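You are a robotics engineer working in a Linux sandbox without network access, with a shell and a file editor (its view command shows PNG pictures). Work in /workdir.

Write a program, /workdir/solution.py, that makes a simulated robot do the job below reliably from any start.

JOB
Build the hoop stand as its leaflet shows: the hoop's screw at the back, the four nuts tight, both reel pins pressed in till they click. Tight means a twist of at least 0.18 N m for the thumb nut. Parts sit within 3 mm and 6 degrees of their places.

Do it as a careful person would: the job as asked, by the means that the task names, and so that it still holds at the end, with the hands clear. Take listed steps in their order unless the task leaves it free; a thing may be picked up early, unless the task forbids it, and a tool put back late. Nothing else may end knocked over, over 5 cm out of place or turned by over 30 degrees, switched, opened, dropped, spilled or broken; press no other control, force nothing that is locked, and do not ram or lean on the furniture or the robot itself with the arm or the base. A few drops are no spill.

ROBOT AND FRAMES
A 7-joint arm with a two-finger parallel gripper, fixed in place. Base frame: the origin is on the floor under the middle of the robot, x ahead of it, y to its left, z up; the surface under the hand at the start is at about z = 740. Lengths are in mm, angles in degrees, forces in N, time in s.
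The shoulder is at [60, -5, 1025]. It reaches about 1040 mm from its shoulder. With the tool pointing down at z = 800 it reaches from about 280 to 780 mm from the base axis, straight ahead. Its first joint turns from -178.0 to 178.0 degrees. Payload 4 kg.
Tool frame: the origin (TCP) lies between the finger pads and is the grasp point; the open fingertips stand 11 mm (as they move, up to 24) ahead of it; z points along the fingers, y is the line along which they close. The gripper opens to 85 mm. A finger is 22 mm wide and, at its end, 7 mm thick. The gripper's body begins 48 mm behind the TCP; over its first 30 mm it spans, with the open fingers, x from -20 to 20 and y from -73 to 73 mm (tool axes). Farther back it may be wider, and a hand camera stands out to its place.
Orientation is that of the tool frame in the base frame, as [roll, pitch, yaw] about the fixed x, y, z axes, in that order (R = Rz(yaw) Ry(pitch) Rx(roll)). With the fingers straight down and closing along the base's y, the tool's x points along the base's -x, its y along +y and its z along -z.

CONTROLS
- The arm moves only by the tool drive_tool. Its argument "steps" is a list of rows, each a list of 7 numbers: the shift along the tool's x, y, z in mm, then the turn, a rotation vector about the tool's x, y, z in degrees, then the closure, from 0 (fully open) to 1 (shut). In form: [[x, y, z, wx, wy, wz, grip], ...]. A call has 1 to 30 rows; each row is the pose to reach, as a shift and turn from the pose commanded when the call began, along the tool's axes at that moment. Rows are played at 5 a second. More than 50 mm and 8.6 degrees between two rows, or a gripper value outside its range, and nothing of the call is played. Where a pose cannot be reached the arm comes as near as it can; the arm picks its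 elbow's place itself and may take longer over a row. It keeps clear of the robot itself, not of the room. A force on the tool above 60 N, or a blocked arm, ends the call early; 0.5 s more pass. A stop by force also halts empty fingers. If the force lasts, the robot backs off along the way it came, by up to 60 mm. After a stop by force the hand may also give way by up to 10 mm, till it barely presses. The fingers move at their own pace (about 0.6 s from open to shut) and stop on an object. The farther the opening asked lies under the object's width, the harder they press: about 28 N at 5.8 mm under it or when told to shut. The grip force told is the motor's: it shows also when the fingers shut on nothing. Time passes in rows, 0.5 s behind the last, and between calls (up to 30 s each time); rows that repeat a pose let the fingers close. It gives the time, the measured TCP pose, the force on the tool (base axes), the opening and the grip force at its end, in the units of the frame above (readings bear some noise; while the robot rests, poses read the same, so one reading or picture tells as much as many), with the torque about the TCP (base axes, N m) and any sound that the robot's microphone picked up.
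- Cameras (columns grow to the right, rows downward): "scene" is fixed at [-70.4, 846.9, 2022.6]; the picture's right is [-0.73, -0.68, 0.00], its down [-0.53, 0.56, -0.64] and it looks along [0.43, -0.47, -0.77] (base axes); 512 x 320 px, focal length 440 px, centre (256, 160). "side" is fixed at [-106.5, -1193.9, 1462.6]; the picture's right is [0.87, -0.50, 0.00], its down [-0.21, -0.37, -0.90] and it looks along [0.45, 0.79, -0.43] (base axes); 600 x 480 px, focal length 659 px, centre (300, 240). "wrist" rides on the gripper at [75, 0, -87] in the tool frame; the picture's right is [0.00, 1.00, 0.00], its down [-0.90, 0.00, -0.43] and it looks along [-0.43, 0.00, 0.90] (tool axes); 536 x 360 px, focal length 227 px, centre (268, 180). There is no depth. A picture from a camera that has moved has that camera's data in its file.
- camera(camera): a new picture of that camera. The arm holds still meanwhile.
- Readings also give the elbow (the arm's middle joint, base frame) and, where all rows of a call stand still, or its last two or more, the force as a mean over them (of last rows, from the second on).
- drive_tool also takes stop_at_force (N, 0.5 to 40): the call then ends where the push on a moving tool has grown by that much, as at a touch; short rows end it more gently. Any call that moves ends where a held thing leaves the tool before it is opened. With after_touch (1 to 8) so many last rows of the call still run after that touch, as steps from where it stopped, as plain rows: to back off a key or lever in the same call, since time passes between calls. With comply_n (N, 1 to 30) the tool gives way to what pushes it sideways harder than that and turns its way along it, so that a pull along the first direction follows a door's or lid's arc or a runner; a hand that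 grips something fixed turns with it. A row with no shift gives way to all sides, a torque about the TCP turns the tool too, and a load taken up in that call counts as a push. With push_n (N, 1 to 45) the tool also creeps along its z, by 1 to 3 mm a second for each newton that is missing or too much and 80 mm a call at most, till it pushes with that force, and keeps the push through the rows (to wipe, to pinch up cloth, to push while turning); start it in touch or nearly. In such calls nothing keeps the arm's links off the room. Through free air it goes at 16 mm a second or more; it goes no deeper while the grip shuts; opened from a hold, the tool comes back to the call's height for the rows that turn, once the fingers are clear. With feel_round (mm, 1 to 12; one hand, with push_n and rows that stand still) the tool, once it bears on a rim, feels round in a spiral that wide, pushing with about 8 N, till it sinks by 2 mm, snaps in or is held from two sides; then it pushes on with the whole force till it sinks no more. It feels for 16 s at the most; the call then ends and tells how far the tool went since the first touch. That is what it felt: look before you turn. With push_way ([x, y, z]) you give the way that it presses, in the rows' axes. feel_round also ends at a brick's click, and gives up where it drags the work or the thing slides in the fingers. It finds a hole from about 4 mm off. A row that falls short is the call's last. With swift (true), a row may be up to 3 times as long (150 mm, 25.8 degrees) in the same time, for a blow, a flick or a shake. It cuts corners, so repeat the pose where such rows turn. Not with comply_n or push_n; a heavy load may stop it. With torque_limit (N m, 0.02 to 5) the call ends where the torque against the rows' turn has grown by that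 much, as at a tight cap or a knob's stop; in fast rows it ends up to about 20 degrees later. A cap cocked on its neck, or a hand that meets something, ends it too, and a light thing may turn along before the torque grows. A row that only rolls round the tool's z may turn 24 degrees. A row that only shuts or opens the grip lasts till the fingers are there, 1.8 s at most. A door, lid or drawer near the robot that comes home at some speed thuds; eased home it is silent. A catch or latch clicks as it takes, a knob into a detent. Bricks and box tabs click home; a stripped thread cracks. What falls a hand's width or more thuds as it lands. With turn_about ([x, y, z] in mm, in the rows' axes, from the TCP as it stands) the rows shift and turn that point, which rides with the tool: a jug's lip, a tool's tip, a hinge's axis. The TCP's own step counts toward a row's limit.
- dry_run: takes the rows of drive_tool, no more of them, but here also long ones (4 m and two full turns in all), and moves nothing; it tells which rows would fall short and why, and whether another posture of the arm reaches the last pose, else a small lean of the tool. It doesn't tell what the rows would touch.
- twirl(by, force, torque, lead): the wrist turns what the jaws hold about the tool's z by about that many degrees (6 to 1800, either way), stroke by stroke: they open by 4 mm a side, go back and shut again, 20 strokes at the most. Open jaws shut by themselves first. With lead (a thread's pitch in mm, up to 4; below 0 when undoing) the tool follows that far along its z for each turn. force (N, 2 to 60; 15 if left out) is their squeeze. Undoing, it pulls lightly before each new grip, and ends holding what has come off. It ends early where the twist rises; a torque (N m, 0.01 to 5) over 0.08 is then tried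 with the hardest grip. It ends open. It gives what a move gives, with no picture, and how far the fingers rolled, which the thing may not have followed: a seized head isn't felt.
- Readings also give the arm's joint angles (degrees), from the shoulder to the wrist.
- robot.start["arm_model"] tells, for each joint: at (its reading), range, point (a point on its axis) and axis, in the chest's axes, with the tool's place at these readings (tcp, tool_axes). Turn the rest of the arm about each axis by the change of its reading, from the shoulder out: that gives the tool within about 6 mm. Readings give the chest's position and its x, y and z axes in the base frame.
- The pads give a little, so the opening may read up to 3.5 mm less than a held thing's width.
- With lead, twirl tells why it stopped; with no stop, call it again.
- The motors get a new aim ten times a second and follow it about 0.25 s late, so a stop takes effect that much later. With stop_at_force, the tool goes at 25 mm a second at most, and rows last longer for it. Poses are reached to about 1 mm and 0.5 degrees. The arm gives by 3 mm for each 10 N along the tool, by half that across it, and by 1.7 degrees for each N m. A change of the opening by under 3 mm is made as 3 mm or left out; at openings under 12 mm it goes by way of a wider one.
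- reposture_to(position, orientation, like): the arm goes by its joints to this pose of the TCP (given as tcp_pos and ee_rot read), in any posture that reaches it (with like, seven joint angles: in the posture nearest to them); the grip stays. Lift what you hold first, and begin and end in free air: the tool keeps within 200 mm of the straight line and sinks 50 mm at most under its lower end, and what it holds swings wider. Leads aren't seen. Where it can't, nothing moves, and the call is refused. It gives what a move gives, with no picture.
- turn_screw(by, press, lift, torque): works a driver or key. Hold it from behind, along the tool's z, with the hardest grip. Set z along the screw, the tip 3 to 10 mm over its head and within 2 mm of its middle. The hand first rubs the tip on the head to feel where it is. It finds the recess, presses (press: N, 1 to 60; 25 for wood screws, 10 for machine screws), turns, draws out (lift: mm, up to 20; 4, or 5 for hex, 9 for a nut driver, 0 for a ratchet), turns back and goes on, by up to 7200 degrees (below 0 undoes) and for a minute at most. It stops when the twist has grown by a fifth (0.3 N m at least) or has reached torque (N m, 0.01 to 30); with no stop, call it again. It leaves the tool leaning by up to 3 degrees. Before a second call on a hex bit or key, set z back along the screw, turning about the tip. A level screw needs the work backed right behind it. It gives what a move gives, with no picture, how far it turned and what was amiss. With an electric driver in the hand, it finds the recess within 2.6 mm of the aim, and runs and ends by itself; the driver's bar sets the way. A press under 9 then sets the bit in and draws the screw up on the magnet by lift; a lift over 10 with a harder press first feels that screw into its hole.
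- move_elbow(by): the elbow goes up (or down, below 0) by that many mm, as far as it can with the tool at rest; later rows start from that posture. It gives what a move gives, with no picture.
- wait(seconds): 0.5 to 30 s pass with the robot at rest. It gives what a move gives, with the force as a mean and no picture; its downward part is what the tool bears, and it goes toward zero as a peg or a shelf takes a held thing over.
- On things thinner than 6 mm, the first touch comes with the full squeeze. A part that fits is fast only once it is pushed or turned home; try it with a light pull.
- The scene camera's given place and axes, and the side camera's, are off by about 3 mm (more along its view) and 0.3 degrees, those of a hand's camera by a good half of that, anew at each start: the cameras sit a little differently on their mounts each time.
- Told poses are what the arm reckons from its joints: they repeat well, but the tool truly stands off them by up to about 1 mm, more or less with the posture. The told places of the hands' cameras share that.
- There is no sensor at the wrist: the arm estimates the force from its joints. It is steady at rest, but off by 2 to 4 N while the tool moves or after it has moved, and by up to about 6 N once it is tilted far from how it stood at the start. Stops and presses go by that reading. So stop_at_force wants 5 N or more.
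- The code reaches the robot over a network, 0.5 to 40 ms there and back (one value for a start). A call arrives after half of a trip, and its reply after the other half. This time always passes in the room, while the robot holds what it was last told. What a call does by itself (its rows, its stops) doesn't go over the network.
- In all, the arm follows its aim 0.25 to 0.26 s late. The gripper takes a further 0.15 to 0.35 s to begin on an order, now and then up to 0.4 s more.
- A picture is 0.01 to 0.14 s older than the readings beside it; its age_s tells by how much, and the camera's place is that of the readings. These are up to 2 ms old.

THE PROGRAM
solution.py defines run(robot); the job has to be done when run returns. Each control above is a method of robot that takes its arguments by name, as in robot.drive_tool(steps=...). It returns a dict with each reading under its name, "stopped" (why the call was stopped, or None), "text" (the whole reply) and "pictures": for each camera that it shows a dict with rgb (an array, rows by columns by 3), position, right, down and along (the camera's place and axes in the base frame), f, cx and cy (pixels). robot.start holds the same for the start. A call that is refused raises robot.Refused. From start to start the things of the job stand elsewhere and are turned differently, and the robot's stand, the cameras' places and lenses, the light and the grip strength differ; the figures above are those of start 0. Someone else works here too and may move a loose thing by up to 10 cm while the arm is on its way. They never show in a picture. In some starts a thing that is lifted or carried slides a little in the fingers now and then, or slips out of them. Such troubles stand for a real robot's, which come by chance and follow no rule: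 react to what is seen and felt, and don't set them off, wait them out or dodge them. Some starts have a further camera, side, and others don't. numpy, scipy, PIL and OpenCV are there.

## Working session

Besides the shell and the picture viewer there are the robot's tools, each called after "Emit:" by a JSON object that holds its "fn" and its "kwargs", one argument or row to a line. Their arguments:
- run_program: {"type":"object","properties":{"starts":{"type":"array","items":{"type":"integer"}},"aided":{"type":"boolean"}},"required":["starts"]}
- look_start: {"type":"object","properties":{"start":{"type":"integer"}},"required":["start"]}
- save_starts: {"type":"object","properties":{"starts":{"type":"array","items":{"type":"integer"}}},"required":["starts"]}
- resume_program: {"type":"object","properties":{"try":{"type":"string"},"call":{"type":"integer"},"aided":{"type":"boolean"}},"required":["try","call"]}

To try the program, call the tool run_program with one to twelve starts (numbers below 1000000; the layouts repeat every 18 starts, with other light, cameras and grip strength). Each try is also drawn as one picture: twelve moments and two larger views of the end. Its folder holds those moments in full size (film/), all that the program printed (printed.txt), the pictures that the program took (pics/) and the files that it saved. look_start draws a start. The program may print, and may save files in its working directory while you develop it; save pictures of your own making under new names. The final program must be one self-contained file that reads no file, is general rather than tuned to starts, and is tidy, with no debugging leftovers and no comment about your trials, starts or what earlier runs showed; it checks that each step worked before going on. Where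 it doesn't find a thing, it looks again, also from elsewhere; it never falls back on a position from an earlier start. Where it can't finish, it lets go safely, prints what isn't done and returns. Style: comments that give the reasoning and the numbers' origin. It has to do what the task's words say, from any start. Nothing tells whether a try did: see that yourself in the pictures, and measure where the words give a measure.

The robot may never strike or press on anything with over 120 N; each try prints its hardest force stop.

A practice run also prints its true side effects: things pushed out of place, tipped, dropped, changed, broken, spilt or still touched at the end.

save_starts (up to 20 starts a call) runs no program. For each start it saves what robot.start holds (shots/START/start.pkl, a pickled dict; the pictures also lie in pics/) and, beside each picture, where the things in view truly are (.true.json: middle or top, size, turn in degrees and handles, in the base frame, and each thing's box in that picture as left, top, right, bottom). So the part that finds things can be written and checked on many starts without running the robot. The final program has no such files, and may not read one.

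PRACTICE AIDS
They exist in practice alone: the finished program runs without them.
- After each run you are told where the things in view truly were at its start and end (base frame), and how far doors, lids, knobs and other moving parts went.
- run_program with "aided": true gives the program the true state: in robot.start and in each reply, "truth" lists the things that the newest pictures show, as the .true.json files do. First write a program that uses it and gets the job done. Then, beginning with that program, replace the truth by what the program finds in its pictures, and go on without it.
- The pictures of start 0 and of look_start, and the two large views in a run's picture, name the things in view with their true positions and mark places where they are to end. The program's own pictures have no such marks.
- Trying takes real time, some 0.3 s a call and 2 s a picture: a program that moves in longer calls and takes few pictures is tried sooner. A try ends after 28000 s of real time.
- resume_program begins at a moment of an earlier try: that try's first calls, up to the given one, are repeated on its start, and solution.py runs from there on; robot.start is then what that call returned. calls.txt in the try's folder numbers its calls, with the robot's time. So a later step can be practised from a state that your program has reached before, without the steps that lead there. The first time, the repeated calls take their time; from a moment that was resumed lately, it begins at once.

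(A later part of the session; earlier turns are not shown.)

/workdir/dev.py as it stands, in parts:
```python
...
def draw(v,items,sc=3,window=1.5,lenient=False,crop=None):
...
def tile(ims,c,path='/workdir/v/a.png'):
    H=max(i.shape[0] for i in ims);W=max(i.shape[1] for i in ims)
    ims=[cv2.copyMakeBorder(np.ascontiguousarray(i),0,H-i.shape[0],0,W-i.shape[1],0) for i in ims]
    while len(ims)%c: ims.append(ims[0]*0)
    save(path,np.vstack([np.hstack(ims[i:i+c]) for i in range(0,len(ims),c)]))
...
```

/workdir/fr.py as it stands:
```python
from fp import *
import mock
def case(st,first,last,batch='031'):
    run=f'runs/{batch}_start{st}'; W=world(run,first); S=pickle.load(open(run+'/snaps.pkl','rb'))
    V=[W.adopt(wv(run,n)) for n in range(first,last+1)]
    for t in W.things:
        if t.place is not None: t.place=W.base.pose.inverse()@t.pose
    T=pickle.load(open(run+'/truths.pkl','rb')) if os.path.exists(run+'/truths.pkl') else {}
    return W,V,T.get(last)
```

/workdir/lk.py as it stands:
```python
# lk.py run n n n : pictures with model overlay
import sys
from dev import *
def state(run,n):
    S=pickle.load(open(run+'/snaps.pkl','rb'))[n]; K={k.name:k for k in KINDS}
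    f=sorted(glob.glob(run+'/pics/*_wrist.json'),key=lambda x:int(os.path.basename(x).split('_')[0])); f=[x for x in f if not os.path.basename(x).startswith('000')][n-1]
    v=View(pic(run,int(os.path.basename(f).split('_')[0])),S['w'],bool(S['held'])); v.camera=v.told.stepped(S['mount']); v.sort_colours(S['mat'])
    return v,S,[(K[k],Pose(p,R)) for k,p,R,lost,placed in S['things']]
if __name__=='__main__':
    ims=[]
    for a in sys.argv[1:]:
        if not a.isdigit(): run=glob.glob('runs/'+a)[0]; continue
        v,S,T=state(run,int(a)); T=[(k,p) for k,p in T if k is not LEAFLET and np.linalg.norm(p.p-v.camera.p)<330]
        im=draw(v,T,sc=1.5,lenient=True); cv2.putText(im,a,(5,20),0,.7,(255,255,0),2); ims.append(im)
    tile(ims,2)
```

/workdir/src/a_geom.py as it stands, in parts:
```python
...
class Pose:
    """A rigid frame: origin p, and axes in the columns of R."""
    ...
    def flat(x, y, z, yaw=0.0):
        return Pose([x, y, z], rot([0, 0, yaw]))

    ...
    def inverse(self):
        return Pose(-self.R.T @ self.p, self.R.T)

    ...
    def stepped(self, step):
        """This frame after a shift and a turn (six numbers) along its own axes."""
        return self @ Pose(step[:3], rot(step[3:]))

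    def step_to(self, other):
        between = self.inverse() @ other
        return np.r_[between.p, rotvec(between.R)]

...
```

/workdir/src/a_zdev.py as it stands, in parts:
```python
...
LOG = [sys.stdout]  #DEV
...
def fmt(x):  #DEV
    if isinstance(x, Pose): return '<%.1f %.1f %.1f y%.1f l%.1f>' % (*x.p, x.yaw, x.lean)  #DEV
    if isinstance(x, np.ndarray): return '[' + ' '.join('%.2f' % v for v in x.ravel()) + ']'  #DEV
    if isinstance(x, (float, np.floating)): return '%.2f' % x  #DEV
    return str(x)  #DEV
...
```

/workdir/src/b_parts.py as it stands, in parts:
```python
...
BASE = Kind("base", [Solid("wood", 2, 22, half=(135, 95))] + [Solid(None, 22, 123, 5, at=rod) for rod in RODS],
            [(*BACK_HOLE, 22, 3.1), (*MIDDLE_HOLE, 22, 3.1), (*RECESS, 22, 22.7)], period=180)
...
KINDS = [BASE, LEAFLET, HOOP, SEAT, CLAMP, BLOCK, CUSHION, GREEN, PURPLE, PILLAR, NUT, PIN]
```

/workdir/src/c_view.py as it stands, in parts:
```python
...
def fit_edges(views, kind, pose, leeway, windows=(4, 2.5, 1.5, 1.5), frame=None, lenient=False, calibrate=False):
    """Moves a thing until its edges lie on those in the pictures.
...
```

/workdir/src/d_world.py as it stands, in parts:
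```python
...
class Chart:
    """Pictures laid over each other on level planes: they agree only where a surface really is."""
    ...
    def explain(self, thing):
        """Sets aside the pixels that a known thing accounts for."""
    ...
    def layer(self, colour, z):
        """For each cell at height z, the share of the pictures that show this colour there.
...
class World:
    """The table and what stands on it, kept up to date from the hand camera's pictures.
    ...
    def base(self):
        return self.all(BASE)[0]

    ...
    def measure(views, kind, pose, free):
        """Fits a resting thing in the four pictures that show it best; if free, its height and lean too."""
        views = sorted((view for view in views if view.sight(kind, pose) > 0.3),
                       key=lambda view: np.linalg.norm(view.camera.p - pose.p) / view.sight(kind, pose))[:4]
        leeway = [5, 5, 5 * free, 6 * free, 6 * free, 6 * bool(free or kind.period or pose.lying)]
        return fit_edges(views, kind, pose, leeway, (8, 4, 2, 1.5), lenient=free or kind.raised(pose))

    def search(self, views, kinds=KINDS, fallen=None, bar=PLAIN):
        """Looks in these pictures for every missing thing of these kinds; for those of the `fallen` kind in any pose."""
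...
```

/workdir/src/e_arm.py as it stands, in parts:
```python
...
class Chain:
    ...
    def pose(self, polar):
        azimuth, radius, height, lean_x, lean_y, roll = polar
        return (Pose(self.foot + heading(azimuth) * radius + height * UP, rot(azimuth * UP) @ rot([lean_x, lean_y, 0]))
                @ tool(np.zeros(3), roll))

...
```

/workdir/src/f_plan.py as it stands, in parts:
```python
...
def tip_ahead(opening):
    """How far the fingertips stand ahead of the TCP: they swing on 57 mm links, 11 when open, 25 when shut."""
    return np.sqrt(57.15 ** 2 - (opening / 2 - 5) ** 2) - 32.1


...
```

```bash
cd /workdir; sed -n 292,297p runs/032_start313/calls.txt | cut -c1-260; n=$(grep -n "refused" runs/032_start313/log.txt | head -1 | cut -d: -f1); sed -n "$((n-42)),$((n-12))p" runs/032_start313/log.txt | cut -c1-170; grep -l "lost base" runs/*/log.txt; grep -h "lost base" runs/*/log.txt | cut -c1-100
```

```text
292 430.6 s drive_tool
293 432.1 s drive_tool
294 434.1 s move_elbow
295 437.4 s drive_tool
296 438.4 s wait
297 438.4 s camera
386       . 267 drive 1  [571.7, 41.1, 909.0] [-179.9, -0.1, 19.7] F [-3.0, 0.1, -1.8] w 85.30 j3,7 -6.10 12.10   
386 travel [477.28 33.53 972.60] top 972.60
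387       . 268 drive 5  [477.1, 33.5, 972.2] [-179.6, -20.0, 4.3] F [-2.2, 1.1, 0.7] w 85.30 j3,7 -4.40 -0.20   
388 travel [563.19 53.45 943.00] top 972.20
393       . 271 drive 18  [562.7, 53.5, 943.4] [-179.9, 0.1, 124.7] F [-2.6, -0.3, 1.3] w 85.30 j3,7 -28.00 105.00   
394 travel [572.44 41.82 927.35] top 943.50
397       . 274 drive 12  [572.6, 42.2, 926.5] [179.9, 10.1, 44.7] F [-2.2, 0.5, -0.4] w 85.30 j3,7 -5.00 32.20   
398 travel [565.26 27.55 943.00] top 943.00
402       . 277 drive 20  [565.7, 28.9, 941.1] [179.4, -0.7, -100.8] F [-2.7, -0.5, -0.3] w 85.30 j3,7 28.90 -90.60   
403       . 278 drive 2  [565.6, 27.6, 943.8] [180.0, 0.3, -115.3] F [-2.6, -0.2, 0.0] w 85.30 j3,7 32.30 -102.60   
404 find seat ring [571.70 41.10 0.00] 45 4
404 found seat ring [0.0, 0.28, 0.69, 0.69, 0.68, 0.67, 0.55, 0.57] <550.0 99.7 830.4 y-83.2 l66.1>
404 TRUE seat ring {(551, 95, 833): (66, -83.0)} MINE ['[550.79 93.82 833.05] l66']
408       . 281 drive 1  [565.6, 27.5, 943.6] [180.0, 0.2, -115.2] F [-2.7, -0.3, -0.2] w 38.50 j3,7 32.20 -102.50   
408 travel [484.09 81.21 956.14] top 956.14
410       . 282 move_ 0 {'by': 200} [565.8, 27.5, 943.6] [180.0, 0.2, -115.2] F [-1.1, 0.1, -0.7] w 38.50 j3,7 21.90 -107.50   
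414       . 283 drive 20  [502.9, 71.0, 953.9] [-156.4, -30.9, -4.0] F [-2.6, 0.5, 1.5] w 38.50 j3,7 -44.50 51.30   
416       . 284 drive 6  [484.2, 80.7, 955.6] [-179.6, -50.0, 38.3] F [-3.1, 0.8, 0.6] w 38.50 j3,7 -79.00 86.70   
417 look 46 [484.30 80.90 955.70]
417   refit base 0.65 105 [-0.67 2.23 0.00] -0.04
417   refit seat ring 0.92 240 [-0.02 0.70 0.00] 0.31
417 grip seat ring <550.0 100.4 830.4 y-82.9 l66.1> [522.93 112.80 914.36] yaw 38.87 tilt 50 w 18.50 38.50 slant 51.39
417 travel [522.93 112.80 959.36] top 959.36
422       . 287 move_ 0 {'by': 200} [484.2, 81.0, 955.7] [-179.6, -50.0, 38.2] F [-2.1, 2.0, 2.8] w 38.50 j3,7 -57.50 -25.50   
423       . 288 drive 2  [523.2, 113.3, 959.6] [179.8, -49.9, 39.2] F [-3.8, -1.2, 2.4] w 38.50 j3,7 -53.00 -22.40   
426       . 289 drive 12 {'stop_at_force': 7} [523.1, 112.5, 913.8] [179.9, -49.9, 38.8] F [-3.7, -0.5, 3.8] w 38.50 j3,7 -34.80 -5.20   
427       . 290 drive 1  [523.1, 112.5, 913.8] [179.9, -49.9, 38.8] F [-3.8, -0.1, 3.7] w 0.00 j3,7 -34.80 -5.20   
428       . 291 drive 1  [523.1, 112.5, 913.8] [179.9, -49.9, 38.8] F [-3.7, 0.0, 3.7] w 38.90 j3,7 -34.80 -5.20   
431       . 292 drive 2  [521.9, 112.0, 988.5] [-179.4, -50.0, 38.2] F [-4.1, 0.7, 0.5] w 38.90 j3,7 -74.30 -33.10   
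431 TROUBLE the jaws did not shut on the seat ring
432       . 293 drive 1  [522.2, 112.2, 988.5] [-179.6, -50.0, 38.3] F [-2.9, -0.2, 2.8] w 85.30 j3,7 -73.70 -33.30   
runs/023_start44/log.txt
runs/031_start308/log.txt
runs/032_start314/log.txt
249 lost base <558.1 139.5 740.0 y-97.3 l0.0> 0.19
1009 lost base <520.2 374.8 740.0 y-48.0 l0.0> 0.10
621 lost base <557.5 140.8 740.0 y-97.4 l0.0> 0.11
```

```bash
cd /workdir; grep -v "refit\|travel\|      \. " runs/032_start312/log.txt | awk '/STEP 0 /,/STEP 2 /' | cut -c1-150 | head -70
```

```text
64 STEP 0 pillar call 40
86 look 13 [464.60 349.20 863.40]
86 grip pillar <465.0 349.2 740.0 y0.0 l0.0> [465.03 349.19 798.62] yaw 45.00 tilt 0 w 24 44 slant 0.00
97 look 14 [624.40 -70.10 941.50]
97   gauge pillar firm 0.76 48 [1.10 0.67 -0.16 -0.01 0.14 -0.00]
99   probe 102.55 [-0.21 0.02]
101   probe 102.45 [-0.01 -0.18]
105   probe 102.45 [0.09 -1.28]
112   probe 102.15 [0.79 0.52]
115   probe 102.35 [-1.11 0.02]
117   probe 102.25 [0.99 -0.68]
120   probe 102.25 [-0.41 1.32]
126   probe 102.65 [-0.51 -1.88]
134   probe 102.25 [1.09 0.82]
142 look 15 [622.50 -68.60 941.40]
142   gauge pillar firm 0.76 47 [1.45 0.51 -0.20 -0.57 0.54 -0.00]
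144   probe 102.23 [-0.21 -0.18]
152   probe 102.13 [-1.11 1.22]
154   probe 102.33 [-0.11 -1.48]
157   probe 102.33 [0.89 1.02]
160   probe 102.33 [-2.01 -0.88]
163   probe 102.03 [1.19 -0.78]
166   probe 102.43 [-0.21 1.72]
173   probe 102.23 [-1.41 -1.58]
176   probe 101.93 [2.69 0.32]
178   probe 102.33 [-1.91 0.92]
186   probe 102.13 [-0.01 -1.88]
192   probe 102.03 [0.29 2.62]
194   probe 102.53 [-2.21 -0.88]
198   probe 101.73 [2.69 -0.58]
200   probe 102.43 [-2.01 2.72]
205   probe 102.33 [-0.51 -2.78]
209 TROUBLE the pillar would not go in
210 put down pillar <720.0 -55.0 740.0 y-64.8 l0.0>
215 look 16 [717.70 -54.00 822.60]
215   gauge pillar firm 0.50 31 [1.89 0.93 -0.16 -0.19 0.20 -0.00]
226 look 17 [583.00 329.00 864.20]
226 grip pillar <583.2 329.5 740.0 y0.0 l0.0> [583.18 329.45 798.62] yaw 30.00 tilt 0 w 24 44 slant 0.00
237 look 18 [624.50 -70.40 940.20]
237   gauge pillar firm 0.86 59 [1.02 -0.25 0.00 0.34 -0.54 -0.00]
250   probe -0.31 [-0.47 -0.54]
253 look 19 [622.40 -69.10 895.00]
253 CONFIRM pillar 0.84 76 [0.41 -0.11 1.47 0.21 -0.04 -0.00]
253 STEP 1 pillar call 228
258 look 20 [713.90 -51.90 864.20]
258 grip pillar <713.2 -51.6 740.0 y-64.8 l0.0> [713.23 -51.57 798.62] yaw 0.00 tilt 0 w 24 44 slant 0.00
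267 look 21 [504.40 49.50 940.30]
267   gauge pillar firm 0.84 58 [0.73 0.39 -0.04 0.24 -0.07 0.00]
275   probe 88.66 [1.11 0.38]
285   probe -1.14 [0.61 0.08]
289 look 22 [505.10 50.40 889.40]
289 CONFIRM pillar 0.81 73 [0.24 0.85 0.48 0.37 -0.41 0.00]
289 STEP 2 pillar call 257
```

```bash
cd /workdir; export OMP_NUM_THREADS=1; cat > lg.py <<'EOF'
# held part, cropped: lg.py run n n n
from lk import *
ims=[]
for a in sys.argv[1:]:
    if not a.isdigit(): run=glob.glob('runs/'+a)[0]; continue
    v,S,T=state(run,int(a)); k={k.name:k for k in KINDS}[S['held']]; tcp=Pose(*S['tcp']); P=tcp@Pose(*S['hold'])
    pads=tcp@Pose([0,0,tip_ahead(S['w'])-10])
    im=draw(v,[(k,P)],sc=4,lenient=True,crop=480); cv2.putText(im,a,(5,20),0,.7,(255,255,0),2); ims.append(im)
    f=fit_edges([v],k,P,[1,.7,.3,.2,.7,.2],(4,2.5,1.5,1.5),pads,lenient=True); print(a,'firm',f.share,f.count,pads.step_to(f.pose@P.inverse()@pads))
    for down in (0,5):
      for sw in (0,10,-10):
        g=fit_edges([v],k,pads.stepped([0,0,down,0,sw,0])@pads.inverse()@f.pose,[4,.7,6,.2,8,.6],(10,6,3,1.5,1.5),pads,lenient=True); print('    slid',round(g.share,2),g.count,pads.step_to(g.pose@P.inverse()@pads),'foot',tcp.R.T@(g.pose.p-f.pose.p))
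tile(ims,4)
EOF
python lg.py 032_start312 14 15 16 18
```

```text
14 firm 0.7619047619047619 48 [ 1.33  0.38  0.15  0.09 -0.11  0.  ]
    slid 0.75 49 [-0.29  0.49  2.35  0.13  0.64  0.  ] foot [-1.06  0.08  2.18]
    slid 0.75 49 [-0.27  0.49  2.36  0.14  0.87 -0.03] foot [-0.85  0.08  2.2 ]
    slid 0.75 49 [-0.28  0.48  2.29  0.12  0.33  0.02] foot [-1.28  0.08  2.13]
    slid 0.75 49 [-0.48  0.49  2.56  0.12  0.54  0.  ] foot [-1.31  0.09  2.4 ]
    slid 0.78 51 [ 1.26  0.44  0.99  0.22  3.49 -0.12] foot [ 2.67 -0.04  0.73]
    slid 0.51 29 [ 7.48  0.28 -6.48  0.11 -9.53  0.03] foot [-1.02 -0.11 -7.16]
15 firm 0.7580645161290323 47 [ 1.99  0.65  0.2  -0.02 -0.78  0.  ]
    slid 0.88 53 [-0.07  0.59  1.84  0.08 -5.17  0.04] foot [-5.4  -0.14  1.5 ]
    slid 0.79 49 [ 1.44  0.68  0.83 -0.03 -1.57  0.01] foot [-1.15  0.03  0.63]
    slid 0.88 53 [ 0.02  0.58  1.72  0.09 -5.24  0.11] foot [-5.36 -0.16  1.38]
    slid 0.87 53 [-0.19  0.59  2.    0.08 -5.1   0.04] foot [-5.47 -0.14  1.67]
    slid 0.73 45 [ 1.27  0.69  1.1  -0.03 -1.27  0.01] foot [-1.08  0.05  0.9 ]
    slid 0.88 53 [-0.13  0.59  1.91  0.09 -5.17  0.11] foot [-5.45 -0.15  1.58]
16 firm 0.5 31 [ 2.21  0.68  0.16  0.01 -0.28  0.  ]
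    slid 0.9 55 [-0.17  0.67  1.72  0.03 -6.19  0.01] foot [-6.87 -0.03  1.36]
    slid 0.9 56 [-0.33  0.68  1.95  0.02 -6.09 -0.  ] foot [-6.96 -0.02  1.6 ]
    slid 0.92 56 [-0.06  0.67  1.57  0.02 -6.25  0.02] foot [-6.82 -0.02  1.2 ]
    slid 0.87 55 [-0.76  0.69  2.58  0.03 -5.87  0.01] foot [-7.23 -0.02  2.25]
    slid 0.87 55 [-0.9   0.69  2.77  0.03 -5.78 -0.  ] foot [-7.3  -0.01  2.44]
    slid 0.66 41 [  2.54   0.81   8.25  -0.02 -13.57  -0.04] foot [-9.72  0.15  6.98]
18 firm 0.855072463768116 59 [0.28 0.75 0.   0.02 0.63 0.  ]
    slid 0.86 59 [-0.06  0.78  0.48  0.06  1.27 -0.  ] foot [0.14 0.   0.47]
    slid 0.86 59 [-0.04  0.78  0.5   0.07  1.5  -0.04] foot [ 0.34 -0.01  0.48]
    slid 0.87 60 [-0.02  0.78  0.43  0.06  1.18  0.02] foot [0.11 0.   0.41]
    slid 0.86 59 [-0.13  0.78  0.6   0.07  1.42 -0.01] foot [ 0.18 -0.    0.58]
    slid 0.81 56 [ 0.53  0.81  0.1   0.05  2.97 -0.03] foot [2.03 0.04 0.03]
    slid 0.55 32 [ 5.91  0.77 -2.43 -0.02 -5.97 -0.04] foot [ 0.62  0.05 -2.63]
```

View /workdir/v/a.png

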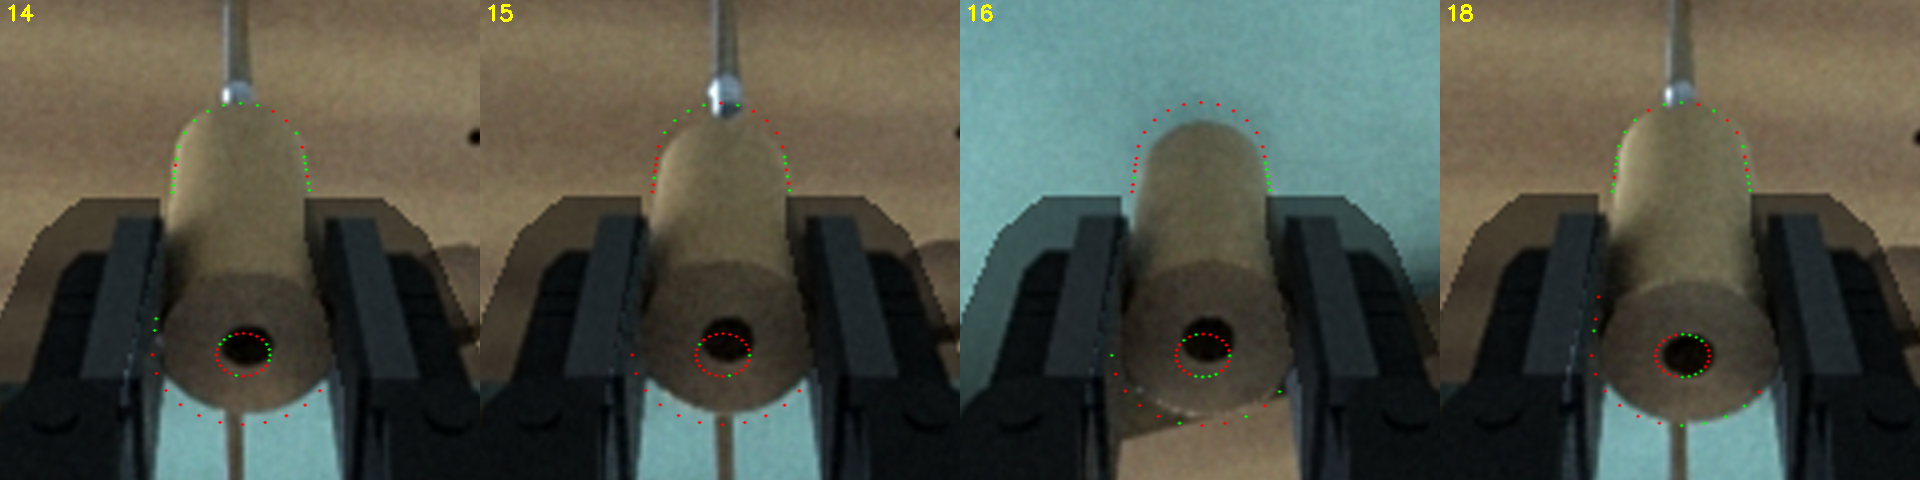

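```bash
cd /workdir; f() { grep -v "travel\|      \. \|refit base\|refit pin\|refit reel" runs/032_start$1/log.txt | awk "/$2/,/$3/" | cut -c1-${4:-210}; }; f 312 "STEP 10 " "IMPASSE" | sed 's/\[[0-9., ]*\] </</' | head -50
```

```text
680 STEP 10 thumb nut call 554
685 look 68 [448.10 35.50 850.20]
685   refit thumb nut 0.69 37 [0.92 -1.11 0.00] 0.00
685 grip thumb nut <454.7 34.9 754.0 y0.0 l180.0> [442.77 37.04 769.90] yaw -10.00 tilt 25 w 25 45 slant 155.00
695 TROUBLE the jaws did not shut on the thumb nut
713 find thumb nut [454.73 34.93 754.00] 71 3
713 found thumb nut <447.7 37.9 744.1 y89.5 l64.6>
713 TRUE thumb nut {(505, 50, 864): (0, -12.0), (625, 50, 864): (0, 21.0), (625, -70, 864): (0, -164.0), (458, 34, 747): (180, 165.0)} MINE ['[453.62 35.59 747.14] l65']
713 TROUBLE there is no room to grip a thumb nut
736 find thumb nut [447.72 37.86 744.14] 74 3
736 found thumb nut <451.6 33.6 741.5 y101.0 l28.7>
736 TRUE thumb nut {(505, 50, 864): (0, -12.0), (625, 50, 864): (0, 21.0), (625, -70, 864): (0, -164.0), (458, 34, 747): (180, 165.0)} MINE ['[454.94 34.02 747.68] l29']
752 look 75 [422.70 28.60 832.70]
752   refit thumb nut 0.74 40 [0.02 -0.50 0.00] 0.00
752 grip thumb nut <451.6 33.1 741.5 y101.0 l28.7> [445.11 31.73 771.38] yaw 10.00 tilt 20 w 25 45 slant 48.72
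760 TROUBLE the jaws did not shut on the thumb nut
770 look 76 [444.50 35.30 851.60]
770   refit thumb nut 0.80 43 [0.34 -0.73 0.00] 0.00
770 grip thumb nut <452.0 32.3 741.5 y101.0 l28.7> [444.30 35.02 771.45] yaw -10.00 tilt 25 w 25 38 slant 53.07
781 TROUBLE the jaws did not shut on the thumb nut
800 find thumb nut [451.97 32.34 741.54] 79 3
800 found thumb nut <450.4 29.4 752.1 y-153.3 l90.0>
800 TRUE thumb nut {(506, 50, 864): (0, -13.0), (626, 50, 864): (0, 20.0), (626, -70, 864): (0, -164.0), (458, 33, 747): (180, 165.0)} MINE ['[456.69 32.54 752.10] l90']
800 TROUBLE there is no room to grip a thumb nut
824 find thumb nut [450.44 29.39 752.10] 82 3
824 found thumb nut <448.0 35.6 745.7 y77.9 l82.8>
824 TRUE thumb nut {(506, 50, 864): (0, -13.0), (626, 50, 864): (0, 20.0), (626, -70, 864): (0, -164.0), (458, 33, 747): (180, 165.0)} MINE ['[454.63 33.59 746.56] l83']
824 TROUBLE there is no room to grip a thumb nut
847 find thumb nut [447.97 35.56 745.68] 85 3
847 found thumb nut <450.2 29.4 750.2 y109.7 l102.5>
847 TRUE thumb nut {(506, 50, 864): (0, -13.0), (626, 50, 864): (0, 20.0), (626, -70, 864): (0, -164.0), (458, 33, 747): (180, 165.0)} MINE ['[456.41 32.19 748.70] l103']
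847 TROUBLE there is no room to grip a thumb nut
871 find thumb nut [450.19 29.37 750.22] 88 3
871 found thumb nut <466.5 37.3 752.1 y23.8 l90.0>
871 TRUE thumb nut {(506, 50, 864): (0, -13.0), (626, 50, 864): (0, 20.0), (626, -70, 864): (0, -164.0), (458, 33, 747): (180, 165.0)} MINE ['[460.06 34.48 752.10] l90']
871 TROUBLE there is no room to grip a thumb nut
871 IMPASSE the same step keeps failing
```

```bash
cd /workdir; f() { grep -v "travel\|      \. \|refit base\|refit pin\|refit reel\|refit thumb\|refit clamp" runs/032_start$1/log.txt | awk "/$2/,/$3/" | cut -c1-${4:-170}; }; f 316 "STEP 4 " "IMPASSE" | grep -v " look \| find " | head -50; echo; f 318 "STEP 5 " "IMPASSE" | grep -v " look " | head -44
```

```text
374 STEP 4 seat ring call 255
382   refit seat ring 0.82 319 [-0.03 0.08 0.00] 0.03
382 grip seat ring <376.0 291.6 740.0 y-2.0 l0.0> [389.45 228.31 766.89] yaw 12.01 tilt 0 w 18.50 38.50 slant 0.00
390 DROP seat ring <-133.5 -50.5 141.4 y91.5 l0.4> call 266
391 TROUBLE the part slipped out of the fingers
410 found seat ring [0.0, 0.79, 0.78, 0.76, 0.76, 0.76, 0.75, 0.74] <504.6 144.5 762.0 y84.9 l0.0>
410 TRUE seat ring {(505, 146, 766): (10, -94.0)} MINE ['[504.61 144.47 768.50] l0']
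423   refit seat ring 0.44 172 [-0.28 1.13 0.00] -0.06
423 found seat ring [0.0] <502.5 145.0 740.0 y85.0 l0.0>
423 TROUBLE the seat ring is not where it was
446 found seat ring [0.0, 0.83, 0.78, 0.77, 0.76, 0.76, 0.76, 0.75] <504.4 145.5 762.0 y86.2 l0.0>
446 TRUE seat ring {(505, 146, 766): (10, -94.0)} MINE ['[504.42 145.54 768.50] l0']
456   refit seat ring 0.42 167 [-0.22 0.29 0.00] 0.20
456 grip seat ring <504.4 145.5 762.0 y86.2 l0.0> [492.99 209.28 788.89] yaw 10.16 tilt 0 w 18.50 38.50 slant 0.00
464 TROUBLE the jaws did not shut on the seat ring
484 found seat ring [0.0, 0.62, 0.59, 0.58, 0.58, 0.58, 0.58, 0.57] <504.3 145.5 762.0 y86.2 l0.0>
484 TRUE seat ring {(505, 146, 766): (10, -94.0)} MINE ['[504.34 145.49 768.50] l0']
495   refit seat ring 0.40 160 [-0.01 0.49 0.00] -0.55
495 grip seat ring <504.3 145.5 762.0 y86.2 l0.0> [508.66 210.10 788.89] yaw -3.83 tilt 0 w 18.50 38.50 slant 0.00
502 TROUBLE the jaws did not shut on the seat ring
525 found seat ring [0.0, 0.47, 0.44, 0.43, 0.43, 0.42, 0.42, 0.42] <504.5 145.6 762.0 y86.2 l0.0>
564 found seat ring [0.0, 0.46, 0.44, 0.44, 0.44, 0.43, 0.43, 0.43] <504.5 145.6 762.0 y86.2 l0.0>
564 TRUE seat ring {(505, 146, 766): (10, -94.0)} MINE ['[504.55 145.61 768.50] l0']
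574   refit seat ring 0.35 135 [-0.11 0.60 0.00] -0.31
574 grip seat ring <504.5 145.6 762.0 y86.2 l0.0> [524.35 207.26 788.89] yaw -17.81 tilt 0 w 18.50 38.50 slant 0.00
582 TROUBLE the jaws did not shut on the seat ring
604 found seat ring [0.0, 0.35, 0.33, 0.32, 0.32, 0.32, 0.31, 0.31] <504.3 145.5 762.0 y86.2 l0.0>
645 found seat ring [0.0, 0.34, 0.32, 0.24, 0.31, 0.26, 0.31, 0.31] <504.3 145.5 762.0 y86.2 l0.0>
668 found seat ring [0.0, 0.33, 0.32, 0.32, 0.32, 0.32, 0.24, 0.25] <504.2 145.5 762.0 y86.2 l0.0>
693 found seat ring [0.0, 0.34, 0.33, 0.32, 0.32, 0.32, 0.26, 0.31] <504.3 145.5 762.0 y86.2 l0.0>
718 found seat ring [0.0, 0.34, 0.33, 0.26, 0.32, 0.32, 0.24, 0.24] <504.2 145.5 762.0 y86.2 l0.0>
744 found seat ring [0.0, 0.34, 0.32, 0.31, 0.31, 0.31, 0.31, 0.31] <504.3 145.5 762.0 y86.2 l0.0>
772 found seat ring [0.0, 0.35, 0.32, 0.32, 0.31, 0.31, 0.31, 0.31] <504.3 145.5 762.0 y86.2 l0.0>
796 found seat ring [0.0, 0.35, 0.33, 0.32, 0.32, 0.25, 0.32, 0.31] <504.3 145.5 762.0 y86.2 l0.0>
796 TRUE seat ring {(505, 146, 766): (10, -94.0)} MINE []
796 IMPASSE a seat ring is not to be found

338 STEP 5 hoop call 233
346   refit hoop 0.77 232 [-0.45 0.02 0.00] 0.64
346 grip hoop <646.4 -91.3 740.0 y130.3 l0.0> [702.47 -64.81 771.04] yaw -64.66 tilt 0 w 8 28 slant 0.00
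354 TROUBLE the jaws did not shut on the hoop
377 find hoop [646.43 -91.35 740.00] 41 4
377 found hoop [0.84, 0.15, 0.13, 0.83, 0.83, 0.82, 0.82, 0.82, 0.82] <693.8 -163.7 740.0 y130.8 l0.0>
377 TRUE hoop {(690, -167, 748): (0, 131.0)} MINE ['[693.83 -163.69 748.00] l0']
390   refit hoop 0.74 225 [-0.32 -0.14 0.00] 0.06
390   refit green reel 0.75 74 [-0.72 -0.52 0.00] 0.00
390   refit purple reel 0.77 74 [-0.91 -0.62 0.00] 0.00
390 grip hoop <693.5 -163.8 740.0 y130.9 l0.0> [749.30 -136.77 771.04] yaw -64.13 tilt 0 w 8 28 slant 0.00
403 DROP hoop <65.6 52.0 159.9 y-39.4 l0.4> call 271
404 TROUBLE the part slipped out of the fingers
425 find hoop [580.20 134.90 0.00] 46 4
425 found hoop [0.29, 0.33, 0.27, 0.3, 0.28, 0.26] <615.2 94.7 795.8 y2.5 l56.9>
463 find hoop None 54 12
463 found hoop [0.2, 0.38, 0.38, 0.38, 0.38, 0.37, 0.36] <612.7 89.2 821.7 y-152.8 l62.9>
486 find hoop [266.17 319.21 0.00] 57 7
486 found hoop [0.3, 0.28, 0.3, 0.28, 0.33, 0.33] <613.0 93.3 797.0 y-143.3 l58.5>
513 find hoop [428.93 571.22 0.00] 60 7
513 found hoop [0.27, 0.29, 0.33, 0.34, 0.34, 0.31] <606.5 90.1 826.7 y-77.3 l63.1>
541 find hoop [431.50 79.93 0.00] 63 7
541 found hoop [0.33, 0.33, 0.34, 0.28, 0.28, 0.28] <615.1 94.8 797.7 y-145.2 l56.8>
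566 find hoop [724.79 143.04 0.00] 66 7
566 found hoop [0.0, 0.21, 0.32, 0.37, 0.32, 0.34, 0.32, 0.32] <612.5 88.4 825.9 y-153.9 l63.7>
594 find hoop [379.21 -206.17 0.00] 69 7
594 found hoop [0.3, 0.33, 0.27, 0.26, 0.31, 0.31] <615.9 95.0 794.4 y-143.4 l55.0>
619 find hoop [631.22 -368.93 0.00] 72 7
619 found hoop [0.18, 0.28, 0.28, 0.26, 0.3, 0.27, 0.29] <617.1 102.3 797.2 y-140.3 l44.5>
619 TRUE hoop {(618, 87, 817): (55, -148.0)} MINE []
619 IMPASSE a hoop is not to be found
```

```bash
cd /workdir; f() { grep -v "travel\|      \. \|refit \| look \|gauge\|probe" runs/032_start$1/log.txt | awk "/$2/,/$3/" | sed 's/\[[0-9., ]*\] </</; s/MINE.*\[/MINE [/' | cut -c1-${4:-170}; }; f 320 "STEP 7 " "END" | head -70
```

```text
492 STEP 7 thumb nut call 327
498 grip thumb nut <373.5 199.7 740.0 y0.0 l0.0> [373.45 199.65 767.56] yaw -15.00 tilt 0 w 25 45 slant 0.00
508 DROP thumb nut <6.2 -29.2 142.8 y70.4 l0.2> call 338
509 TROUBLE the part slipped out of the fingers
530 find thumb nut [486.50 290.00 0.00] 60 4
530 found thumb nut [] None
570 find thumb nut None 68 12
570 found thumb nut [] None
592 find thumb nut [109.01 376.70 0.00] 71 7
592 found thumb nut [] None
615 find thumb nut [147.85 674.18 0.00] 74 7
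615 found thumb nut [] None
640 find thumb nut [361.03 231.55 0.00] 77 7
640 found thumb nut [] None
663 find thumb nut [598.85 414.42 0.00] 80 7
663 found thumb nut [] None
687 find thumb nut [436.60 -49.31 0.00] 83 7
687 found thumb nut [] None
710 find thumb nut [734.08 -88.15 0.00] 86 7
710 found thumb nut [] None
710 TRUE thumb nut {(305, 302, 747): (0, -172.0), (353, 249, 747): (0, 146.0), (477, 310, 834): (180, 99.0), (475, 61, 747): (0, 151.0)} MINE [475.68 59.70 747.00] l0']
720 found thumb nut [] None
720 grip thumb nut <352.4 249.4 740.0 y0.0 l0.0> [352.42 249.35 767.56] yaw -45.00 tilt 0 w 25 45 slant 0.00
732 found thumb nut [] None
740 found thumb nut [] None
740 CONFIRM thumb nut 0.94 51 [0.14 0.34 0.25 -0.05 -0.04 -0.00]
740 STEP 8 thumb nut call 473
763 find thumb nut [486.50 290.00 0.00] 93 4
763 found thumb nut [] None
799 find thumb nut None 101 12
799 found thumb nut [] None
820 find thumb nut [109.01 376.70 0.00] 104 7
820 found thumb nut [] None
842 find thumb nut [147.85 674.18 0.00] 107 7
842 found thumb nut [] None
867 find thumb nut [361.03 231.55 0.00] 110 7
867 found thumb nut [] None
891 find thumb nut [598.85 414.42 0.00] 113 7
891 found thumb nut [] None
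915 find thumb nut [436.60 -49.31 0.00] 116 7
915 found thumb nut [] None
938 find thumb nut [734.08 -88.15 0.00] 119 7
938 found thumb nut [] None
938 TRUE thumb nut {(305, 302, 747): (0, -172.0), (554, 349, 864): (0, -133.0), (478, 310, 834): (180, 99.0), (475, 61, 747): (0, 151.0)} MINE [475.68 59.70 747.00] l0']
951 found thumb nut [] None
951 grip thumb nut <306.2 302.3 740.0 y0.0 l0.0> [306.15 302.29 767.56] yaw 90.00 tilt 0 w 25 45 slant 0.00
963 found thumb nut [] None
992 found thumb nut [] None
992 CONFIRM thumb nut 0.94 51 [-0.65 -0.66 -0.34 0.17 0.01 0.00]
992 STEP 9 thumb nut call 637
1013 find thumb nut [486.50 290.00 0.00] 126 4
1013 found thumb nut [] None
1048 find thumb nut None 134 12
1048 found thumb nut [] None
1070 find thumb nut [109.01 376.70 0.00] 137 7
1070 found thumb nut [] None
1092 find thumb nut [147.85 674.18 0.00] 140 7
1092 found thumb nut [] None
1117 find thumb nut [361.03 231.55 0.00] 143 7
1117 found thumb nut [] None
1140 find thumb nut [598.85 414.42 0.00] 146 7
1140 found thumb nut [] None
1164 find thumb nut [436.60 -49.31 0.00] 149 7
1164 found thumb nut [] None
1188 find thumb nut [734.08 -88.15 0.00] 152 7
1188 found thumb nut [] None
1188 TRUE thumb nut {(385, 332, 864): (0, 150.0), (554, 349, 864): (0, -133.0), (477, 310, 834): (180, 99.0), (475, 61, 747): (0, 151.0)} MINE [475.68 59.70 747.00] l0']
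1197 found thumb nut [] None
1197 grip thumb nut <475.1 60.1 740.0 y0.0 l0.0> [475.05 60.06 767.56] yaw 15.00 tilt 0 w 25 45 slant 0.00
1205 TROUBLE the part slipped out of the fingers
```

```bash
cd /workdir; f() { grep -v "travel\|      \. \|refit \| look \|gauge\|probe" runs/032_start$1/log.txt | awk "/$2/,/$3/" | sed 's/\[[0-9., ]*\] </</; s/MINE.*\[/MINE [/' | cut -c1-${4:-170}; }; f 322 "STEP 7 " "END" | head -90
```

```text
728 STEP 7 thumb nut call 518
733 grip thumb nut <405.9 86.8 740.0 y0.0 l0.0> [405.94 86.84 767.56] yaw 30.00 tilt 0 w 25 45 slant 0.00
741 DROP thumb nut <-71.5 -57.4 141.7 y74.8 l0.1> call 529
743 TROUBLE the part slipped out of the fingers
763 find thumb nut [534.80 36.10 0.00] 83 4
763 found thumb nut <522.5 40.4 860.1 y74.6 l92.2>
802 find thumb nut None 91 12
802 found thumb nut <522.8 40.7 862.6 y-111.4 l101.8>
802 TRUE thumb nut {(534, 38, 858): (0, -153.0), (422, -113, 747): (0, -43.0), (422, -33, 747): (0, 131.0), (385, -246, 747): (0, 91.0)} MINE [383.45 -243.91 747.00] l0']
813 grip thumb nut <522.5 40.6 862.6 y-111.3 l101.8> [529.11 38.68 883.22] yaw 73.40 tilt 0 w 14 34 slant 101.82
823 TROUBLE the jaws did not shut on the thumb nut
831 grip thumb nut <519.4 39.5 862.6 y-103.5 l101.8> [515.99 40.03 885.97] yaw -8.78 tilt 25 w 25 45 slant 126.82
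838 grip thumb nut <519.5 38.8 862.6 y-103.3 l101.8> [516.10 39.32 885.97] yaw -8.64 tilt 25 w 25 45 slant 126.82
848 TROUBLE the jaws did not shut on the thumb nut
868 find thumb nut [519.48 38.81 862.64] 98 4
868 found thumb nut <563.6 91.9 776.0 y0.0 l180.0>
907 find thumb nut None 106 12
907 found thumb nut <529.6 48.0 858.5 y-134.2 l83.9>
929 find thumb nut [354.72 239.63 0.00] 109 7
929 found thumb nut <536.1 61.7 836.7 y36.0 l106.9>
955 find thumb nut [587.55 428.82 0.00] 112 7
955 found thumb nut <563.6 91.9 776.0 y0.0 l180.0>
981 find thumb nut [437.78 -39.09 0.00] 115 7
981 found thumb nut <553.7 95.9 774.1 y137.1 l90.0>
1005 find thumb nut [736.19 -69.95 0.00] 118 7
1005 found thumb nut <563.6 91.9 776.0 y0.0 l180.0>
1030 find thumb nut [299.43 -294.92 0.00] 121 7
1030 found thumb nut <563.6 91.9 776.0 y0.0 l180.0>
1054 find thumb nut [488.62 -527.75 0.00] 124 7
1054 found thumb nut <563.6 91.9 776.0 y0.0 l180.0>
1054 TRUE thumb nut {(537, 40, 858): (0, -155.0), (422, -113, 747): (0, -43.0), (422, -33, 747): (0, 131.0), (385, -246, 747): (0, 91.0)} MINE [383.45 -243.91 747.00] l0'
1063 found thumb nut [] None
1063 grip thumb nut <421.2 -34.4 740.0 y0.0 l0.0> [421.20 -34.43 767.56] yaw -60.00 tilt 0 w 25 45 slant 0.00
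1074 found thumb nut [] None
1080 found thumb nut [] None
1080 CONFIRM thumb nut 0.94 51 [-0.34 -0.81 -0.33 -0.07 -0.16 0.00]
1080 STEP 8 thumb nut call 733
1104 find thumb nut [519.48 38.81 862.64] 131 4
1104 found thumb nut <563.6 92.0 762.0 y0.0 l0.0>
1142 find thumb nut None 139 12
1142 found thumb nut <529.7 48.6 857.9 y-127.9 l85.2>
1164 find thumb nut [354.72 239.63 0.00] 142 7
1164 found thumb nut <563.6 92.0 762.0 y0.0 l0.0>
1187 find thumb nut [587.55 428.82 0.00] 145 7
1187 found thumb nut <563.6 92.0 762.0 y0.0 l0.0>
1212 find thumb nut [437.78 -39.09 0.00] 148 7
1212 found thumb nut <552.8 94.6 774.1 y134.3 l90.0>
1236 find thumb nut [736.19 -69.95 0.00] 151 7
1236 found thumb nut <563.6 92.0 762.0 y0.0 l0.0>
1261 find thumb nut [299.43 -294.92 0.00] 154 7
1261 found thumb nut <563.6 92.0 762.0 y0.0 l0.0>
1284 find thumb nut [488.62 -527.75 0.00] 157 7
1284 found thumb nut <563.6 92.0 762.0 y0.0 l0.0>
1284 TRUE thumb nut {(537, 40, 858): (0, -155.0), (422, -113, 747): (0, -43.0), (654, -54, 864): (0, -166.0), (385, -246, 747): (0, 91.0)} MINE [383.45 -243.91 747.00] l0
1295 found thumb nut [] None
1295 grip thumb nut <420.7 -113.4 740.0 y0.0 l0.0> [420.67 -113.40 767.56] yaw -15.00 tilt 0 w 25 45 slant 0.00
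1304 DROP thumb nut <-78.0 -67.6 159.8 y157.0 l0.1> call 860
1305 TROUBLE the part slipped out of the fingers
1329 find thumb nut [525.70 40.60 0.00] 162 4
1329 found thumb nut <557.9 86.4 776.0 y0.0 l180.0>
1366 find thumb nut None 170 12
1366 found thumb nut <529.0 49.6 857.0 y71.0 l69.4>
1386 find thumb nut [354.72 239.63 0.00] 173 7
1386 found thumb nut <529.4 51.0 855.9 y50.3 l79.1>
1409 find thumb nut [587.55 428.82 0.00] 176 7
1409 found thumb nut <557.9 86.4 776.0 y0.0 l180.0>
1432 find thumb nut [437.78 -39.09 0.00] 179 7
1432 found thumb nut <530.2 50.7 853.1 y80.7 l62.4>
1455 find thumb nut [736.19 -69.95 0.00] 182 7
1455 found thumb nut <524.9 46.3 862.3 y57.2 l99.7>
1480 find thumb nut [299.43 -294.92 0.00] 185 7
1480 found thumb nut <557.9 86.4 776.0 y0.0 l180.0>
1503 find thumb nut [488.62 -527.75 0.00] 188 7
1503 found thumb nut <557.9 86.4 776.0 y0.0 l180.0>
1503 TRUE thumb nut {(535, 42, 858): (0, -157.0), (-840, 377, 13): (90, -12.0), (654, -54, 864): (0, -166.0), (385, -246, 747): (0, 91.0), (-972, 406, 13): (90, 168.0)} M
1513 found thumb nut [] None
1513 grip thumb nut <383.2 -246.1 740.0 y0.0 l0.0> [383.18 -246.12 767.56] yaw -30.00 tilt 0 w 25 45 slant 0.00
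1526 found thumb nut [] None
1528 found thumb nut [] None
1584 found thumb nut [] None
1661 TROUBLE the thumb nut would not go in
1662 put down thumb nut <580.0 165.0 740.0 y47.6 l0.0>
1669 found thumb nut [] None
1695 find thumb nut [525.70 40.60 0.00] 197 4
1695 found thumb nut <552.2 85.9 762.0 y0.0 l0.0>
1734 find thumb nut None 205 12
1734 found thumb nut <526.5 48.3 863.9 y43.7 l96.8>
1756 find thumb nut [354.72 239.63 0.00] 208 7
1756 found thumb nut <527.7 48.1 855.6 y66.7 l65.3>
1778 find thumb nut [587.55 428.82 0.00] 211 7
```

```bash
cd /workdir; export OMP_NUM_THREADS=1; cat > fb.py <<'EOF'
from fr import *
LOG[0]=None
oj=World.judge; REC=[]
def judge(s,views,kind,score,pose,free=False):
    m,p=oj(s,views,kind,score,pose,free); REC.append((m,score,pose,p)); return m,p
World.judge=judge
ims=[]
for a,b in ((73,76),(73,84)):
    W,V,T=case(314,a,b,'032'); W.base.lost=True; REC.clear()
    ch=Chart(V,W.corner,W.size)
    for t in W.things:
        if not t.lost: ch.explain(t)
    ims+= [np.uint8(255*np.clip(np.dstack([ch.layer(c,751) for c in ('wood','other','teal')]),0,1))]
    W.search(V,[BASE])
    for r in REC: print('%.2f %.2f'%r[:2],fmt(r[2]),fmt(r[3]))
    f=W.measure(V,BASE,Pose.flat(532,140.5,740,-102.3),False); print('true',f.share,f.count,fmt(f.pose))
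ims+=[np.uint8(v.rgb) for v in V[:4]]
tile(ims,3)
EOF
python fb.py
```

```text
0.16 0.38 <502.5 75.0 740.0 y150.0 l0.0> <503.7 77.2 740.0 y-30.4 l0.0>
0.15 0.23 <565.0 0.0 740.0 y130.0 l0.0> <566.6 -2.4 740.0 y-50.6 l0.0>
true 0.67779632721202 812 <532.2 140.6 740.0 y-102.2 l0.0>
0.26 0.40 <530.0 90.0 740.0 y170.0 l0.0> <530.6 98.5 740.0 y-13.6 l0.0>
0.27 0.28 <502.5 -5.0 740.0 y80.0 l0.0> <501.2 -6.4 740.0 y-101.7 l0.0>
true 0.67779632721202 812 <532.2 140.6 740.0 y-102.2 l0.0>
```

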